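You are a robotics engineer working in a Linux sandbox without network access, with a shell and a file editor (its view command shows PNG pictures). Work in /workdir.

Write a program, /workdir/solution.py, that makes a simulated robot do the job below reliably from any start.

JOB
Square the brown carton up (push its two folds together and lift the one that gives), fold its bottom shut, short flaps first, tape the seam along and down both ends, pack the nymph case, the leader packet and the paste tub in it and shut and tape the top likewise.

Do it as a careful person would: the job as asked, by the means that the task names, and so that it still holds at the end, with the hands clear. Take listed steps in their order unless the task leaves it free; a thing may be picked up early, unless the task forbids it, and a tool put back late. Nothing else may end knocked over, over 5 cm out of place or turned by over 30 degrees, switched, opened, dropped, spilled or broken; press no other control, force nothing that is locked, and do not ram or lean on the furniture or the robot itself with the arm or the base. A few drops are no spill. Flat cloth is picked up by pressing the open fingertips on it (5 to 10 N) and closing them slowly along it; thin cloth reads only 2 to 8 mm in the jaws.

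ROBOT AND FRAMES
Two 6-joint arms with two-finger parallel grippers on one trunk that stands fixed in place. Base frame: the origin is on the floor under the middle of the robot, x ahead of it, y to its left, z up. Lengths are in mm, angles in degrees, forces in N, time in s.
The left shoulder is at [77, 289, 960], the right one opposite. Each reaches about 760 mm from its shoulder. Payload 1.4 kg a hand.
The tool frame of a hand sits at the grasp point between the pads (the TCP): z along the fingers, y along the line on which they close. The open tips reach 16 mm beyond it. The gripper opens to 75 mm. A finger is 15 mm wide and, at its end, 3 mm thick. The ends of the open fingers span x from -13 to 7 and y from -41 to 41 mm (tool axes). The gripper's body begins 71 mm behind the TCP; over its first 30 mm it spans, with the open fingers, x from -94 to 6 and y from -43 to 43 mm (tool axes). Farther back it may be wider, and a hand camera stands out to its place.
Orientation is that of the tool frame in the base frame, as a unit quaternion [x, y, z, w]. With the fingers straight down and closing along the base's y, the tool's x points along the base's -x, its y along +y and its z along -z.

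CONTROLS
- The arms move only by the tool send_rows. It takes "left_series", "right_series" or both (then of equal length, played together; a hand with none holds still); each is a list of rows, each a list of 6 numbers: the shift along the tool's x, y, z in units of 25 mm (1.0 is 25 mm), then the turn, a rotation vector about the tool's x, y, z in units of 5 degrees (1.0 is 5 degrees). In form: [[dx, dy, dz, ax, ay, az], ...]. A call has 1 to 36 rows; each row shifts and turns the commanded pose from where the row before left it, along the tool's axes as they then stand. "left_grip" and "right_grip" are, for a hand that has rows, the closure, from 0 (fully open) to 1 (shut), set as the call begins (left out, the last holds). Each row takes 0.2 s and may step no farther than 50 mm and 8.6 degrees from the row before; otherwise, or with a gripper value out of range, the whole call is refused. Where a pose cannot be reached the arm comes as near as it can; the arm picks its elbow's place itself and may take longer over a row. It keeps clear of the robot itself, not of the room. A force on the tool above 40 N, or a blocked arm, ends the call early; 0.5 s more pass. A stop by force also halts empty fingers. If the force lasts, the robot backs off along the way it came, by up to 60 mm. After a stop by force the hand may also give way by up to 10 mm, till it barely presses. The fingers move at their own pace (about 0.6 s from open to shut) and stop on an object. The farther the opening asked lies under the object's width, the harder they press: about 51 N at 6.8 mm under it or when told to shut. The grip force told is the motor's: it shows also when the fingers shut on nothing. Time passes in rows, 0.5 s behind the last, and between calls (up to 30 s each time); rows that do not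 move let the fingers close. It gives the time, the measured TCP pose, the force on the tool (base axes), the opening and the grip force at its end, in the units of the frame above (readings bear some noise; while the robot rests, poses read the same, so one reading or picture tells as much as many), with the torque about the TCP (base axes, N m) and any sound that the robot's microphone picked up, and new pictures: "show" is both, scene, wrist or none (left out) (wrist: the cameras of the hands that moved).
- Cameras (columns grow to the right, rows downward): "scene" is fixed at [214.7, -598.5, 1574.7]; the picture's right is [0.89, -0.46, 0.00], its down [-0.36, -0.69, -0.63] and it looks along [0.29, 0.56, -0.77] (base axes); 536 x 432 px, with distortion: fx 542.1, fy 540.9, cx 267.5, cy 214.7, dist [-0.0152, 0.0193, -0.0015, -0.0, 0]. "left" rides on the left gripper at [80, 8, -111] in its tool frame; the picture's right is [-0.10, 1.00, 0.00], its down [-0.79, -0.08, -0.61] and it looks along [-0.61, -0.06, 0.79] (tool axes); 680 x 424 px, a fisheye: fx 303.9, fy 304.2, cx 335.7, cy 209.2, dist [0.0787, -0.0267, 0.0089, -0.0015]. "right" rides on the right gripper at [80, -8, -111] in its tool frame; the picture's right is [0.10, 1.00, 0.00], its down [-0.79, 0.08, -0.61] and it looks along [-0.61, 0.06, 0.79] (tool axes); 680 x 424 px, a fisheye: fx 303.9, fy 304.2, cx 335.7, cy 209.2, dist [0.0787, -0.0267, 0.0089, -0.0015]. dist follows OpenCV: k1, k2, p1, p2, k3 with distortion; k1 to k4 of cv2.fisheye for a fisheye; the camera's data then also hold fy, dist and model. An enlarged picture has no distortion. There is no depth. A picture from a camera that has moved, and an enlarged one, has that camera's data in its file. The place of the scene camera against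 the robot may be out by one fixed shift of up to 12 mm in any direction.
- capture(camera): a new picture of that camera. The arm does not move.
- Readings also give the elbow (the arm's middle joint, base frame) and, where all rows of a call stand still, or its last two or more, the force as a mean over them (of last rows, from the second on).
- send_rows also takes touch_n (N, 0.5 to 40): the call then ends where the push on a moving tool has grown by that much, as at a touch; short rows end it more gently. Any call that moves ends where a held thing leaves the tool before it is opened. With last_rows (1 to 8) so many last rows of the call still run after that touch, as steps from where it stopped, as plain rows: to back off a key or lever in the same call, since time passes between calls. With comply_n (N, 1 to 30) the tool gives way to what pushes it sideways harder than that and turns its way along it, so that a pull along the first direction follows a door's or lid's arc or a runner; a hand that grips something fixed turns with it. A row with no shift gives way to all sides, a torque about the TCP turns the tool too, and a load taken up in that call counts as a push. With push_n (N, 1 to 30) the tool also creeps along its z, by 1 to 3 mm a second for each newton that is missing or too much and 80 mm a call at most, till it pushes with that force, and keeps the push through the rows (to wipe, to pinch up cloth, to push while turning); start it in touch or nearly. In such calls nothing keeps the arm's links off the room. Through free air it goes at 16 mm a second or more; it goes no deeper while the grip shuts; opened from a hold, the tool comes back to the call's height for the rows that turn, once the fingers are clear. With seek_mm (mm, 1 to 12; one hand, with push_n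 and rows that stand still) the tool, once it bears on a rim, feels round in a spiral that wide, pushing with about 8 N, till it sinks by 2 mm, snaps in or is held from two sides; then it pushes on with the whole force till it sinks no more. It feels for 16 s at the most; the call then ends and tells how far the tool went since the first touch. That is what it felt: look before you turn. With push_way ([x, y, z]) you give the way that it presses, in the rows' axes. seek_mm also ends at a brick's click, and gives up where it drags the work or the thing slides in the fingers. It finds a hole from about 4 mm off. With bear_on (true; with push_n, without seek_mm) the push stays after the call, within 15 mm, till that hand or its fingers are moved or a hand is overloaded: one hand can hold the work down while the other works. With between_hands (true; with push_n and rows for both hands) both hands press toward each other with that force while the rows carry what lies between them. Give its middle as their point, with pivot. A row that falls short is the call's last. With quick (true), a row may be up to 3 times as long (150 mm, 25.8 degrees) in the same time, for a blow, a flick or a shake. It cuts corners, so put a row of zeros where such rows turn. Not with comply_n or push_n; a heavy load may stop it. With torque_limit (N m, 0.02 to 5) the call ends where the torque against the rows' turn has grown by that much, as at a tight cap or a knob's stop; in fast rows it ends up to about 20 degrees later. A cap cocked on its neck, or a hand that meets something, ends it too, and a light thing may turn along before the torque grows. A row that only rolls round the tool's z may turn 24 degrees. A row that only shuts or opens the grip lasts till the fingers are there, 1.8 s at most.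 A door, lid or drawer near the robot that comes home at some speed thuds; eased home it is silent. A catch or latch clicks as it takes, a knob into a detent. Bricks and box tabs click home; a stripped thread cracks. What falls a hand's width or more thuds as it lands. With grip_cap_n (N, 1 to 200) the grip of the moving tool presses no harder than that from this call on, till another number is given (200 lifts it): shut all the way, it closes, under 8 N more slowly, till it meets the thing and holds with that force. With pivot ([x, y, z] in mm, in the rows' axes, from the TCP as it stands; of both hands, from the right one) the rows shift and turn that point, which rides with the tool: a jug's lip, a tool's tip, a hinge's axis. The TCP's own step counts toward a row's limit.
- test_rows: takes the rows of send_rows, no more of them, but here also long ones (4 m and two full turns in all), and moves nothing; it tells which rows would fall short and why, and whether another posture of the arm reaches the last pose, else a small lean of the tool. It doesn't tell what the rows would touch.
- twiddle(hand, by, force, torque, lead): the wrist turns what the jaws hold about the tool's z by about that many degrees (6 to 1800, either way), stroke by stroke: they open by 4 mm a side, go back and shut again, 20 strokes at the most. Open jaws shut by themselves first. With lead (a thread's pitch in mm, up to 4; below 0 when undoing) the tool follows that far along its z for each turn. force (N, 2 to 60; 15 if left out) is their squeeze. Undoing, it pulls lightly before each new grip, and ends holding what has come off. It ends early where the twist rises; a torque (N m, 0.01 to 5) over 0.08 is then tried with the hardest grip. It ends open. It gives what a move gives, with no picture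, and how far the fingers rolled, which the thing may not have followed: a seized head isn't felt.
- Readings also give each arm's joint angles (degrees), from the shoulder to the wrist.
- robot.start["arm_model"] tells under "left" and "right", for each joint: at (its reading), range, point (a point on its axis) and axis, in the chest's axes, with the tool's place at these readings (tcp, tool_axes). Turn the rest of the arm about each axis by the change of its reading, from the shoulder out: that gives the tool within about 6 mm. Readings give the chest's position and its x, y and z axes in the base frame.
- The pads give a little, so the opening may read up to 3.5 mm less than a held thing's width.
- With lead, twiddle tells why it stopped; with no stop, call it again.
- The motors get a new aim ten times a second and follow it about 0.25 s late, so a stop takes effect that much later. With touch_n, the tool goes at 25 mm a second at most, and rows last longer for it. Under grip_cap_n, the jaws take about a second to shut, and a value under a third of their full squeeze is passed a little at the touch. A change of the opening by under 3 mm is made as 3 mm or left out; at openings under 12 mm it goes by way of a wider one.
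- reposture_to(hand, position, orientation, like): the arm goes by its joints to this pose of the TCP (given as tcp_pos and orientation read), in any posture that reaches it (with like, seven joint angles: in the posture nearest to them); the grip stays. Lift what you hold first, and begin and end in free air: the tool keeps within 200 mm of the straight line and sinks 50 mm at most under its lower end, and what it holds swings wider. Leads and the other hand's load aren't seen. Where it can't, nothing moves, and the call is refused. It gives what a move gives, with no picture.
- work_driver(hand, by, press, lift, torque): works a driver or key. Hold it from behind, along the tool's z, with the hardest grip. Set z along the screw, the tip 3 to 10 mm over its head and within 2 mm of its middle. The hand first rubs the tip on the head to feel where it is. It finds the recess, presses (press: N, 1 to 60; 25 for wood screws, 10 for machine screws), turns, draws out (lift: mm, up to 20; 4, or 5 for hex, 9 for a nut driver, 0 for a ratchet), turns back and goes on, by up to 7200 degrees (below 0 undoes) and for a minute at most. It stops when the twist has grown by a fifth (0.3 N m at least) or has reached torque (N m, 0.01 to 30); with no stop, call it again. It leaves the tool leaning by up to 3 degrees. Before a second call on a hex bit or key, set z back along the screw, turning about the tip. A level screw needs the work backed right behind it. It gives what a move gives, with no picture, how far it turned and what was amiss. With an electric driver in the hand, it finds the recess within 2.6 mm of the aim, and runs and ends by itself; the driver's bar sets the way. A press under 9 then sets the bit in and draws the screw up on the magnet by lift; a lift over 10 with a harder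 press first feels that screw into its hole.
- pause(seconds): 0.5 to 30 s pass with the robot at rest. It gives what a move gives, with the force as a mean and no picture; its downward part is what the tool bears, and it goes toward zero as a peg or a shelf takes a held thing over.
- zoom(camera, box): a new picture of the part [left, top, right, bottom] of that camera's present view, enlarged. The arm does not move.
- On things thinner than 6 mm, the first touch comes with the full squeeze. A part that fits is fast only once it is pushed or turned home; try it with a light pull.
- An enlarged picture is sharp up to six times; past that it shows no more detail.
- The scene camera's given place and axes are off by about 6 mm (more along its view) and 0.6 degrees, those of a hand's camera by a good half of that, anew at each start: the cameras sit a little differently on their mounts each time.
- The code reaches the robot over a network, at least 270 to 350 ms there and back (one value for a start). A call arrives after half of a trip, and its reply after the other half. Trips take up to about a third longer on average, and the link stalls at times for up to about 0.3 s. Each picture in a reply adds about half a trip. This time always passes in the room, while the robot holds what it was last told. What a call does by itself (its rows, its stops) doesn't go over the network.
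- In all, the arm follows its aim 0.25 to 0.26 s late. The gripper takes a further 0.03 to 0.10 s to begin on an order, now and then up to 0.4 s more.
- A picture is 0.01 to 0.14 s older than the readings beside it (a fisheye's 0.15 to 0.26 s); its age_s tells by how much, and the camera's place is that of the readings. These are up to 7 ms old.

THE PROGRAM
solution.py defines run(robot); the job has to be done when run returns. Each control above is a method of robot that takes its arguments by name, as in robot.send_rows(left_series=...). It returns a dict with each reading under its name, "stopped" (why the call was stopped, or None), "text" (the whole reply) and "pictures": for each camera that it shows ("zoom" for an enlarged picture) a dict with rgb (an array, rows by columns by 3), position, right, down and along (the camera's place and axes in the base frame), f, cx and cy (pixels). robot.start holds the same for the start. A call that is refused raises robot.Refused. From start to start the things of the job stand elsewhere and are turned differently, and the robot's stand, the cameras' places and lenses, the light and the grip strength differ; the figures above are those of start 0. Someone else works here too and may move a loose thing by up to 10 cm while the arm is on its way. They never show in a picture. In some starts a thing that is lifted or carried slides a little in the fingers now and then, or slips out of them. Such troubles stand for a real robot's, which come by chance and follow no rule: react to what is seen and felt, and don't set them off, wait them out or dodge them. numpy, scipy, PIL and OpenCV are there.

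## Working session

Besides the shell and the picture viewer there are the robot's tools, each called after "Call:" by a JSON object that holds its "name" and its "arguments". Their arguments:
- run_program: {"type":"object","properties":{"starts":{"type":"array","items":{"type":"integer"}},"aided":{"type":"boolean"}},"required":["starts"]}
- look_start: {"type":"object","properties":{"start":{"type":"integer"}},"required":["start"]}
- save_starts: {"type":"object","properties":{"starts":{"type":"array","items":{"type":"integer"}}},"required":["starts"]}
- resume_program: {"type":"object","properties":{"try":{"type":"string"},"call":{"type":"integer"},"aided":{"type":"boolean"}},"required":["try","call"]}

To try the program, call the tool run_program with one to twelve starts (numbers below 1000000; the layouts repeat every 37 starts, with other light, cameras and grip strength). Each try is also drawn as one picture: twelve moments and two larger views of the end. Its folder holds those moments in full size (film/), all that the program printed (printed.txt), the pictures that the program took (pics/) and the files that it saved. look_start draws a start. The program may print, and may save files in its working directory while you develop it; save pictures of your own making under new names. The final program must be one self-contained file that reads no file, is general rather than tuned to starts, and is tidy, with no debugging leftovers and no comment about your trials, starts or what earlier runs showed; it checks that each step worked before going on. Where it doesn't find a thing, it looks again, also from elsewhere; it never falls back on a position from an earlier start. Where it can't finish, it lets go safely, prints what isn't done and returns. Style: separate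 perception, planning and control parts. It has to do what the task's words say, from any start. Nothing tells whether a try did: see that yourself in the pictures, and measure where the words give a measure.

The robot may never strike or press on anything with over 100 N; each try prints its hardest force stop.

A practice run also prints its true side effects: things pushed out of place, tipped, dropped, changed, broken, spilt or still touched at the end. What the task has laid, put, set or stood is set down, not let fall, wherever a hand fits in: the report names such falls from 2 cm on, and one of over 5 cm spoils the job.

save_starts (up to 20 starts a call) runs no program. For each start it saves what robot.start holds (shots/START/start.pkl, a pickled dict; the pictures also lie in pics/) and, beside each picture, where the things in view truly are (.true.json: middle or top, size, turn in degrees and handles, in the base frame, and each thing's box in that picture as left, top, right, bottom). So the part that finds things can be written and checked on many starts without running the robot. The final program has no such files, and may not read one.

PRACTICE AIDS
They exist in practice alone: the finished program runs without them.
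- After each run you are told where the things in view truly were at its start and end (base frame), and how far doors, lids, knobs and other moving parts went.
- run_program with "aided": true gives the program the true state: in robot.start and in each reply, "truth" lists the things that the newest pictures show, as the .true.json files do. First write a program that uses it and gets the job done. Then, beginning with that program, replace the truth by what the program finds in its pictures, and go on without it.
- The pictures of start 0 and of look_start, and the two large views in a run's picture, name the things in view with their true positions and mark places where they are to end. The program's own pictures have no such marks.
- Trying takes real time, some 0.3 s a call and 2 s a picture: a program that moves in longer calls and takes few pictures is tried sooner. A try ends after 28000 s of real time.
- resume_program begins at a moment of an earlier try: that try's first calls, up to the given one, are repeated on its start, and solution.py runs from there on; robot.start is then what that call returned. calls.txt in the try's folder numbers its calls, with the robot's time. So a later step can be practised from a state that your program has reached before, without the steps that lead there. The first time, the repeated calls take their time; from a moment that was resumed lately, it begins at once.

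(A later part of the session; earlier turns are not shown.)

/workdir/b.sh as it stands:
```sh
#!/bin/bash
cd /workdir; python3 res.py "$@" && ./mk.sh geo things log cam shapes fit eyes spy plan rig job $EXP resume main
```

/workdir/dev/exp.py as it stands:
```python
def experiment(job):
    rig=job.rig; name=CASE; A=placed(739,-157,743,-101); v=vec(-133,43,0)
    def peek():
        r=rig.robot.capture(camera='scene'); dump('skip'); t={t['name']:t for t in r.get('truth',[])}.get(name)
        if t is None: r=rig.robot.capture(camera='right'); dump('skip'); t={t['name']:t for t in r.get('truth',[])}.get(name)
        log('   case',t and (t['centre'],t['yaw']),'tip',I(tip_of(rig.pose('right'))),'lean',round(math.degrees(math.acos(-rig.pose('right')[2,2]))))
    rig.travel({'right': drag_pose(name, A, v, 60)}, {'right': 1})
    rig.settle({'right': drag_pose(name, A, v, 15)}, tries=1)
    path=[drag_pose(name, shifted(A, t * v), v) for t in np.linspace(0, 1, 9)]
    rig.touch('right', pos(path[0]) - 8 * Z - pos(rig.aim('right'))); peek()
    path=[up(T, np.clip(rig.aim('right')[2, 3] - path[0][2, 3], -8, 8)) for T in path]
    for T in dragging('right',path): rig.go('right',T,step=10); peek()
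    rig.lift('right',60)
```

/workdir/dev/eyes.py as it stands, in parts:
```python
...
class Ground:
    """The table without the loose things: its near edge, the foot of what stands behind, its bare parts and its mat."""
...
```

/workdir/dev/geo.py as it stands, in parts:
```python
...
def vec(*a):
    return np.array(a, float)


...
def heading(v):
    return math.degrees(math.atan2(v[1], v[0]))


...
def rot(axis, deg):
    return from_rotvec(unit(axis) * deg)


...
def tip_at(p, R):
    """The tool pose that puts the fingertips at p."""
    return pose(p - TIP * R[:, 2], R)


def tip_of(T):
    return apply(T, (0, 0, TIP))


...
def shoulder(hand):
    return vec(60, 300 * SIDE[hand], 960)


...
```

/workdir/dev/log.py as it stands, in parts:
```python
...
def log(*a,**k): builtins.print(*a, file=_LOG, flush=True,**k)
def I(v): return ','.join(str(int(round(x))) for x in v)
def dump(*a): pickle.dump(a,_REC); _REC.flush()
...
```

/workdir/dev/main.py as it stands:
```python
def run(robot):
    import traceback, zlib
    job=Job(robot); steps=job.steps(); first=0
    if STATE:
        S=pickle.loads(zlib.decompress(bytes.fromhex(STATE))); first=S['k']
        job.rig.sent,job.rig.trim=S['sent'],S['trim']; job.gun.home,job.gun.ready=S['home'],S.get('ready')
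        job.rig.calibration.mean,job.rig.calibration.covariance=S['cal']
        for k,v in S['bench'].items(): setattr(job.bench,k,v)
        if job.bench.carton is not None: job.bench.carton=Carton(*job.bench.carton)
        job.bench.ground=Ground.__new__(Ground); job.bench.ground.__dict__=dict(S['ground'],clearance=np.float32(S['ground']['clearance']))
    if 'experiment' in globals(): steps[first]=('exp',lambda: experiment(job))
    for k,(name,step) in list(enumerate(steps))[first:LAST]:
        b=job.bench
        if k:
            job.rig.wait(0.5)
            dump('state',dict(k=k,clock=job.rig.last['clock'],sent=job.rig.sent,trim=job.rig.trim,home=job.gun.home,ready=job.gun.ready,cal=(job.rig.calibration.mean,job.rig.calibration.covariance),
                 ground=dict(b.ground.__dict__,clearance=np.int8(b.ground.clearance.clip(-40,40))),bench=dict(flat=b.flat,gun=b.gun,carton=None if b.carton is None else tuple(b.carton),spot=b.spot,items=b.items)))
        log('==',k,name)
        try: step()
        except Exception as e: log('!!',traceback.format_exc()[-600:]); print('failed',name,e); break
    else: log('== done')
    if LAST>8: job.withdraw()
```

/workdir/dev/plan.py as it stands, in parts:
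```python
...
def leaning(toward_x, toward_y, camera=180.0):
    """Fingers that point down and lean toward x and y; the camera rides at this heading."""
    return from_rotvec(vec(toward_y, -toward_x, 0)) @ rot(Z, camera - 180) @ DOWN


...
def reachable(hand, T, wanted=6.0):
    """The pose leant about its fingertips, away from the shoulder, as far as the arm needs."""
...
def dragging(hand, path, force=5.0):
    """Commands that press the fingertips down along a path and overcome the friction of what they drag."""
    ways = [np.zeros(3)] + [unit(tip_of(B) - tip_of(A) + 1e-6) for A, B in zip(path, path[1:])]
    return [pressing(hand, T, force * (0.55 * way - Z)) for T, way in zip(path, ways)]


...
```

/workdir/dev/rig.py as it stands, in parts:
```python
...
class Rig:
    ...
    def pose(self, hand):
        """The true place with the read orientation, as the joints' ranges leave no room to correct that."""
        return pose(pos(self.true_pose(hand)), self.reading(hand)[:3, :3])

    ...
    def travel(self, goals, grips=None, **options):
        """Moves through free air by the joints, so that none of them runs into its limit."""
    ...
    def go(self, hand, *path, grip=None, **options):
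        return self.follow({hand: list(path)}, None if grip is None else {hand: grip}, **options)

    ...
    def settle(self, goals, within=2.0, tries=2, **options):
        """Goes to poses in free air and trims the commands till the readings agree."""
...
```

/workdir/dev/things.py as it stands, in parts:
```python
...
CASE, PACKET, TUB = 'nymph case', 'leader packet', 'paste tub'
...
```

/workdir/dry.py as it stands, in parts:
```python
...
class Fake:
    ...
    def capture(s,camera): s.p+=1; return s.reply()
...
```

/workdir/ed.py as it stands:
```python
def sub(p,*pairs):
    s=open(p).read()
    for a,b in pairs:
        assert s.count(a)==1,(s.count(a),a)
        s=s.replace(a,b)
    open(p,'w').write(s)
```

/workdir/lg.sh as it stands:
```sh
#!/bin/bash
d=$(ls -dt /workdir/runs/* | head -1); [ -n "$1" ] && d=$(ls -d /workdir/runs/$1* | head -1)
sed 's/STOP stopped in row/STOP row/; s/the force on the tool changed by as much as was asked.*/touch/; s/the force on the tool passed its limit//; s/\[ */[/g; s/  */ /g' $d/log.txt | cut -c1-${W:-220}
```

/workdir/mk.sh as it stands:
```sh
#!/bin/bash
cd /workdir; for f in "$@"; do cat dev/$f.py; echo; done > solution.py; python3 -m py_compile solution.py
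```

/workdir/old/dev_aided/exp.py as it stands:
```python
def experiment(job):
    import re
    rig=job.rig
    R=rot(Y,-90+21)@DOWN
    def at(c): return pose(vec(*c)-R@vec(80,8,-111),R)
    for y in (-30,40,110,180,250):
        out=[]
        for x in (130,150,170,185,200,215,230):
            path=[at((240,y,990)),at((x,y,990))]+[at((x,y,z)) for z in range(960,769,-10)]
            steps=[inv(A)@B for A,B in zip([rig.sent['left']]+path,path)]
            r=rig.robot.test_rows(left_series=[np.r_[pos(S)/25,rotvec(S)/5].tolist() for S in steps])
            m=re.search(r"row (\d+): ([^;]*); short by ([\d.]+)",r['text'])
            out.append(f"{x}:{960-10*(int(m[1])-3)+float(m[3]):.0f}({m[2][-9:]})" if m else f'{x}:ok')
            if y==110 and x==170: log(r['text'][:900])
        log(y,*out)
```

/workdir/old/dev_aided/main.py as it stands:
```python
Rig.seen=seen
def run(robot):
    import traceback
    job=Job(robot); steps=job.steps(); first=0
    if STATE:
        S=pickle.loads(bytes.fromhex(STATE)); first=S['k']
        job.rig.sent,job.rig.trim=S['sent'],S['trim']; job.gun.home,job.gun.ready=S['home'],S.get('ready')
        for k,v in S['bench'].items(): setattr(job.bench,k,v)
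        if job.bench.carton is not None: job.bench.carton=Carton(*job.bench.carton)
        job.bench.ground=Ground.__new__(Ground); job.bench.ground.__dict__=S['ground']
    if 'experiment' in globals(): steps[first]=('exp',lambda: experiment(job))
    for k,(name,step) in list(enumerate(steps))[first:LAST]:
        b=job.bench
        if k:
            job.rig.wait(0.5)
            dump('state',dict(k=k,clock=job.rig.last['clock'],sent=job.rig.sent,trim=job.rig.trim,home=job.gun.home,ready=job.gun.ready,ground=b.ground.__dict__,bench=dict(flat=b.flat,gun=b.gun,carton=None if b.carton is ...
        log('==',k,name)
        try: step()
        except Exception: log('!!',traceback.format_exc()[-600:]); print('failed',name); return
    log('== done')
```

```bash
cd /workdir; python3 - <<'E'
from ed import sub
sub('dev/main.py',("job.gun.home,job.gun.ready=S['home'],S.get('ready')","job.gun.home,job.gun.ready=S.get('home'),S.get('ready')"),
("        job.rig.calibration.mean,job.rig.calibration.covariance=S['cal']","        if 'cal' in S: job.rig.calibration.mean,job.rig.calibration.covariance=S['cal']"),
("        job.bench.ground=Ground.__new__(Ground); job.bench","        if 'ground' in S: job.bench.ground=Ground.__new__(Ground); job.bench"),
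("clearance=np.float32(S['ground']['clearance']))","clearance=np.float32(S['ground']['clearance']),mat=np.float32(S['ground']['mat']))"),
("clearance=np.int8(b.ground.clearance.clip(-40,40)))","clearance=np.int8(b.ground.clearance.clip(-40,40)),mat=np.int8(b.ground.mat))"))
sub('dev/exp.py',("    def peek():","    rig.calibration.mean[13:20]=(0,0,0,3,2,-3,-2)\n    def peek():"))
E
EXP=exp ./b.sh 087_start71 0@157.6 1
```

```text
087_start71 ['78', '157.6', 's', 'capture']
```

Call:
{"name": "resume_program", "arguments": {"try": "087_start71", "call": 78, "aided": true}}

```text
start 71: the program ran to its end; ended at 185 s after 24 calls; force stops 0; side effects: none; picture: runs/088_start71/film.png
truly, at the start (base frame, mm): nymph case middle [733.0, -157.0, 743.0], turned -100.0 degrees; brown carton inside top [477.0, 252.0, 803.0], turned -88.0 degrees; leader packet middle [545.0, -88.0, 744.0], turned 62.0 degrees; paste tub middle [456.0, -47.0, 746.0], turned -73.0 degrees; brown carton left bottom flap middle [438.0, 280.0, 738.0], turned to 0.0 degrees (shut 90.0, open 0.0); brown carton front bottom flap middle [436.0, 250.0, 732.0], turned to 0.0 degrees (shut 90.0, open 0.0); spool nut middle [560.0, -455.0, 775.0], turned -90.0 degrees; brown carton left wall middle [516.0, 283.0, 738.0], turned to 2.0 degrees (shut 90.0, open 0.0); reel spool middle [560.0, -455.0, 759.0], turned -130.0 degrees; brown carton back bottom flap middle [441.0, 110.0, 741.0], turned to 0.0 degrees (shut 90.0, open 0.0); reel frame middle [566.0, -455.0, 754.0], turned -90.0 degrees; brown carton right bottom flap middle [447.0, 80.0, 734.0], turned to -0.0 degrees (shut 90.0, open 0.0); brown carton back wall middle [523.0, 114.0, 741.0], turned to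 178.0 degrees (shut 90.0, open 0.0); brown carton left top flap middle [593.0, 287.0, 738.0], turned to 0.0 degrees (shut 90.0, open 0.0); brown carton front top flap middle [598.0, 257.0, 732.0], turned to 0.0 degrees (shut 90.0, open 0.0); brown carton right wall middle [524.0, 83.0, 734.0], turned to 2.0 degrees (shut 90.0, open 0.0)
truly, at the end (base frame, mm): nymph case middle [733.0, -155.0, 743.0], turned -97.0 degrees; brown carton inside top [477.0, 252.0, 803.0], turned -88.0 degrees; leader packet middle [427.0, -481.0, 744.0], turned -26.0 degrees; paste tub middle [414.0, -581.0, 746.0], turned 126.0 degrees; scrap tray middle [560.0, -255.0, 741.0], turned -87.0 degrees; brown carton right top flap middle [601.0, 87.0, 734.0], turned to -0.0 degrees (shut 90.0, open 0.0); brown carton right wall middle [524.0, 83.0, 734.0], turned to 2.0 degrees (shut 90.0, open 0.0); brown carton back top flap middle [604.0, 117.0, 741.0], turned to 0.0 degrees (shut 90.0, open 0.0); brown carton back wall middle [523.0, 114.0, 741.0], turned to 178.0 degrees (shut 90.0, open 0.0); brown carton right bottom flap middle [447.0, 80.0, 734.0], turned to -0.0 degrees (shut 90.0, open 0.0); brown carton back bottom flap middle [441.0, 110.0, 741.0], turned to 0.0 degrees (shut 90.0, open 0.0); spool nut middle [560.0, -455.0, 775.0], turned -90.0 degrees; reel spool middle [560.0, -455.0, 759.0], turned -130.0 degrees; reel frame middle [566.0, -455.0, 754.0], turned -90.0 degrees; carton leaflet middle [784.0, 178.0, 863.0], turned -92.0 degrees; brown carton front bottom flap middle [436.0, 250.0, 732.0], turned to 0.0 degrees (shut 90.0, open 0.0)
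truly, parts that move: brown carton left bottom flap turns from 90 (shut) to 0 (open) degrees: 0 at the start, 0 to 0 on the way, 0 at the end; brown carton front bottom flap turns from 90 (shut) to 0 (open) degrees: 0 at the start, 0 to 0 on the way, 0 at the end; brown carton left wall turns from 90 (shut) to 0 (open) degrees: 2 at the start, 2 to 2 on the way, 2 at the end; brown carton back bottom flap turns from 90 (shut) to 0 (open) degrees: 0 at the start, 0 to 0 on the way, 0 at the end; brown carton right bottom flap turns from 90 (shut) to 0 (open) degrees: -0 at the start, -0 to -0 on the way, -0 at the end; brown carton back wall turns from 90 (shut) to 0 (open) degrees: 178 at the start, 178 to 178 on the way, 178 at the end; brown carton left top flap turns from 90 (shut) to 0 (open) degrees: 0 at the start, 0 to 0 on the way, 0 at the end; brown carton front top flap turns from 90 (shut) to 0 (open) degrees: 0 at the start, 0 to 0 on the way, 0 at the end
```

```bash
cd /workdir; W=120 ./lg.sh | cut -c1-120
```

```text
== 0 exp
#160 experiment r 742,-170,809 d6,-7,-16 r-1,0,1 F-6,-1,1 w0 m19 
#162 experiment r 745,-170,767 d8,-7,-13 r0,0,0 F-2,-1,2 w0 m20 
#163 experiment r 737,-163,770 d0,0,-10 r0,0,0 F5,1,-2 w0 m26 
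#165 experiment r 744,-161,768 d7,2,-9 r0,-2,0 F6,0,-1 w0 m26 touch 
 case ([733.0, -157.0, 743.0], -100.0) tip 757,-158,759 lean 58
#167 experiment r 743,-162,763 d23,4,15 r1,-8,0 F3,0,6 w0 m27 
 case ([733.0, -157.0, 743.0], -100.0) tip 756,-160,755 lean 58
#169 experiment r 724,-155,764 d30,3,18 r1,-9,0 F-1,0,9 w0 m23 
 case ([733.0, -157.0, 743.0], -100.0) tip 737,-152,754 lean 52
#171 experiment r 708,-149,764 d29,3,16 r1,-9,-1 F2,0,8 w0 m27 
 case ([733.0, -157.0, 743.0], -100.0) tip 719,-147,754 lean 49
#173 experiment r 672,-148,752 d9,-1,-2 r0,-3,-1 F-4,-2,1 w0 m19 
 case ([734.0, -155.0, 743.0], -97.0) tip 682,-146,739 lean 38
#175 experiment r 650,-146,745 d2,-4,-11 r0,-1,-1 F1,0,-2 w0 m21 
 case ([733.0, -155.0, 743.0], -97.0) tip 658,-144,732 lean 33
#177 experiment r 636,-139,749 d3,-2,-9 r0,-2,-1 F6,1,0 w0 m23 
 case ([733.0, -155.0, 743.0], -97.0) tip 643,-137,736 lean 30
#179 experiment r 612,-137,747 d-4,-5,-11 r-1,0,-1 F5,1,-2 w0 m38 
 case ([733.0, -155.0, 743.0], -97.0) tip 619,-135,733 lean 28
#181 experiment r 597,-132,748 d-2,-5,-11 r-1,0,-1 F5,2,-3 w0 m52 
 case ([733.0, -155.0, 743.0], -97.0) tip 604,-130,734 lean 28
#182 experiment r 580,-127,749 d-2,-5,-11 r-1,0,-1 F4,1,-1 w0 m62 
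 case ([733.0, -155.0, 743.0], -97.0) tip 588,-125,735 lean 29
#184 experiment r 589,-124,811 d6,-1,-9 r0,-2,-1 F0,0,-1 w0 m57 
== done
```

```bash
cd /workdir; cat > dev/exp.py <<'E'
def experiment(job):
    rig=job.rig; name=CASE
    rig.calibration.mean[13:20]=(0,0,0,3,2,-3,-2)
    def peek(tag=''):
        r=rig.robot.capture(camera='scene'); dump('skip'); t={t['name']:t for t in r.get('truth',[])}.get(name)
        if t is None: r=rig.robot.capture(camera='right'); dump('skip'); t={t['name']:t for t in r.get('truth',[])}.get(name)
        log('>>',tag,t and (I(t['centre']),t['yaw']),'tip',I(tip_of(rig.pose('right'))),'lean',round(math.degrees(math.acos(-rig.pose('right')[2,2]))),'F',I(rig.last['right_force']))
        return t
    c=vec(733,-157,743)
    for roll,lean,sign,grip in ((0,30,1,1),(0,30,-1,1),(40,30,1,1),(40,30,-1,1),(0,30,1,0.8),(0,30,-1,0.8),(-60,30,1,1),(-60,30,-1,1)):
        def P(t,lift=0):
            tip=c+vec(5*sign-25*t*sign,0,13+lift)
            return reachable('right',tip_at(tip,rot(Z,heading(tip-shoulder('right')))@leaning(lean,0,180+roll)),4)
        rig.travel({'right':P(0,40)},{'right':grip}); rig.settle({'right':P(0,15)},tries=2)
        path=[P(t) for t in (0,.5,1)]
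        for k,T in enumerate(dragging('right',path,7)):
            rig.go('right',T,step=10)
            if k!=1: t=peek(f'{roll} {sign} {grip} {k}')
        rig.go('right',P(1,8),P(1,40))
        if t: c=vec(*t['centre'])
E
EXP=exp ./b.sh 087_start71 0@157.6 1
```

```text
087_start71 ['78', '157.6', 's', 'capture']
```

Call:
{"name": "resume_program", "arguments": {"try": "087_start71", "call": 78, "aided": true}}

```text
start 71: the program ran to its end; ended at 263 s after 77 calls; force stops 0; side effects: none; picture: runs/089_start71/film.png
truly, at the start (base frame, mm): nymph case middle [733.0, -157.0, 743.0], turned -100.0 degrees; brown carton inside top [477.0, 252.0, 803.0], turned -88.0 degrees; leader packet middle [545.0, -88.0, 744.0], turned 62.0 degrees; paste tub middle [456.0, -47.0, 746.0], turned -73.0 degrees; brown carton left bottom flap middle [438.0, 280.0, 738.0], turned to 0.0 degrees (shut 90.0, open 0.0); brown carton front bottom flap middle [436.0, 250.0, 732.0], turned to 0.0 degrees (shut 90.0, open 0.0); spool nut middle [560.0, -455.0, 775.0], turned -90.0 degrees; brown carton left wall middle [516.0, 283.0, 738.0], turned to 2.0 degrees (shut 90.0, open 0.0); reel spool middle [560.0, -455.0, 759.0], turned -130.0 degrees; brown carton back bottom flap middle [441.0, 110.0, 741.0], turned to 0.0 degrees (shut 90.0, open 0.0); reel frame middle [566.0, -455.0, 754.0], turned -90.0 degrees; brown carton right bottom flap middle [447.0, 80.0, 734.0], turned to -0.0 degrees (shut 90.0, open 0.0); brown carton back wall middle [523.0, 114.0, 741.0], turned to 178.0 degrees (shut 90.0, open 0.0); brown carton left top flap middle [593.0, 287.0, 738.0], turned to 0.0 degrees (shut 90.0, open 0.0); brown carton front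 top flap middle [598.0, 257.0, 732.0], turned to 0.0 degrees (shut 90.0, open 0.0); brown carton right wall middle [524.0, 83.0, 734.0], turned to 2.0 degrees (shut 90.0, open 0.0)
truly, at the end (base frame, mm): nymph case middle [752.0, -148.0, 743.0], turned -100.0 degrees; brown carton inside top [477.0, 252.0, 803.0], turned -88.0 degrees; leader packet middle [427.0, -481.0, 744.0], turned -26.0 degrees; paste tub middle [414.0, -581.0, 746.0], turned 126.0 degrees; scrap tray middle [560.0, -255.0, 741.0], turned -87.0 degrees; brown carton back top flap middle [604.0, 117.0, 741.0], turned to 0.0 degrees (shut 90.0, open 0.0); brook reel leaflet middle [799.0, -455.0, 863.0], turned -90.0 degrees; brown carton right wall middle [524.0, 83.0, 734.0], turned to 2.0 degrees (shut 90.0, open 0.0); carton leaflet middle [784.0, 178.0, 863.0], turned -92.0 degrees; gear set leaflet middle [1006.0, -340.0, 863.0], turned 90.0 degrees; brown carton back wall middle [523.0, 114.0, 741.0], turned to 178.0 degrees (shut 90.0, open 0.0); brown carton back bottom flap middle [441.0, 110.0, 741.0], turned to 0.0 degrees (shut 90.0, open 0.0); spool nut middle [560.0, -455.0, 775.0], turned -90.0 degrees; reel frame middle [566.0, -455.0, 754.0], turned -90.0 degrees; reel spool middle [560.0, -455.0, 759.0], turned -130.0 degrees; brown carton right bottom flap middle [447.0, 80.0, 734.0], turned to -0.0 degrees (shut 90.0, open 0.0)
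truly, parts that move: brown carton left bottom flap turns from 90 (shut) to 0 (open) degrees: 0 at the start, 0 to 0 on the way, 0 at the end; brown carton front bottom flap turns from 90 (shut) to 0 (open) degrees: 0 at the start, 0 to 0 on the way, 0 at the end; brown carton left wall turns from 90 (shut) to 0 (open) degrees: 2 at the start, 2 to 2 on the way, 2 at the end; brown carton back bottom flap turns from 90 (shut) to 0 (open) degrees: 0 at the start, 0 to 0 on the way, 0 at the end; brown carton right bottom flap turns from 90 (shut) to 0 (open) degrees: -0 at the start, -0 to -0 on the way, -0 at the end; brown carton back wall turns from 90 (shut) to 0 (open) degrees: 178 at the start, 178 to 178 on the way, 178 at the end; brown carton left top flap turns from 90 (shut) to 0 (open) degrees: 0 at the start, 0 to 0 on the way, 0 at the end; brown carton front top flap turns from 90 (shut) to 0 (open) degrees: 0 at the start, 0 to 0 on the way, 0 at the end
```

```bash
cd /workdir; W=120 ./lg.sh | grep -E '>>|!'
```

```text
>> 0 1 1 0 ('728,-154,743', -101.0) tip 731,-159,752 lean 46 F -6,-1,11
>> 0 1 1 2 ('708,-155,743', -101.0) tip 709,-159,752 lean 41 F 5,1,10
>> 0 -1 1 0 ('706,-155,743', -101.0) tip 700,-157,752 lean 41 F -7,-2,13
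>> 0 -1 1 2 ('734,-150,743', -101.0) tip 736,-156,755 lean 50 F -5,0,6
>> 40 1 1 0 ('737,-150,743', -101.0) tip 734,-153,753 lean 47 F 1,0,8
>> 40 1 1 2 ('714,-154,743', -101.0) tip 710,-154,752 lean 41 F 4,1,7
>> 40 -1 1 0 ('711,-154,743', -101.0) tip 701,-157,750 lean 37 F -2,1,15
>> 40 -1 1 2 ('747,-152,743', -102.0) tip 726,-158,742 lean 45 F 2,2,6
>> 0 1 0.8 0 ('747,-152,743', -102.0) tip 754,-151,754 lean 55 F 2,0,9
>> 0 1 0.8 2 ('747,-152,743', -102.0) tip 725,-150,751 lean 48 F 3,1,12
>> 0 -1 0.8 0 ('746,-152,743', -102.0) tip 746,-151,754 lean 52 F 2,0,9
>> 0 -1 0.8 2 ('746,-152,743', -102.0) tip 772,-153,755 lean 59 F -4,-1,6
>> -60 1 1 0 ('752,-150,743', -101.0) tip 750,-149,750 lean 50 F -1,-1,12
>> -60 1 1 2 ('732,-152,743', -101.0) tip 726,-149,750 lean 42 F 3,0,9
>> -60 -1 1 0 ('729,-152,743', -100.0) tip 725,-155,752 lean 41 F -5,0,8
>> -60 -1 1 2 ('752,-148,743', -100.0) tip 759,-155,754 lean 52 F 3,0,6
```

```bash
cd /workdir; ls; wc -l dev/*.py; cat b.sh
```

```text
__pycache__
a.py
an1.py
an2.py
an3.py
b.sh
bad.py
cal.pkl
clear.py
data.py
dev
dr.py
dry.py
e1.py
ed.py
env.py
err.pkl
fv.py
hs.py
k1.py
k10.py
k11.py
k12.py
k13.py
k14.py
k15.py
k16.py
k17.py
k18.py
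k19.py
k2.py
k20.py
k21.py
k22.py
k23.py
k3.py
k4.py
k5.py
k6.py
k7.py
k8.py
k9.py
kin_test.py
kin_test2.py
layouts.py
lg.sh
mk.sh
montage.py
old
ortho.py
pics
pr.sh
res.py
rp.py
rq.py
runs
ry.py
shots
sl.sh
solution.py
start0
t1.py
t10.py
t11.py
t12.py
t13.py
t14.pkl
t14.py
t15.py
t16.py
t2.py
t3.py
t4.py
t5.py
t6.py
t7.out
t7.py
t8.py
t9.out
t9.py
t9s.py
tab.py
tab2.py
tol.py
tol2.py
tv.py
v1.py
v2.py
view
    69 dev/base.py
   129 dev/cam.py
    20 dev/exp.py
   190 dev/eyes.py
   254 dev/fit.py
   175 dev/geo.py
   871 dev/job.py
    87 dev/log.py
    22 dev/main.py
    55 dev/mot.py
   364 dev/plan.py
     2 dev/resume.py
   175 dev/rig.py
    92 dev/shapes.py
    41 dev/spy.py
    29 dev/sq.py
    18 dev/stub.py
    32 dev/things.py
    15 dev/x.py
  2640 total
#!/bin/bash
cd /workdir; python3 res.py "$@" && ./mk.sh geo things log cam shapes fit eyes spy plan rig job $EXP resume main
```

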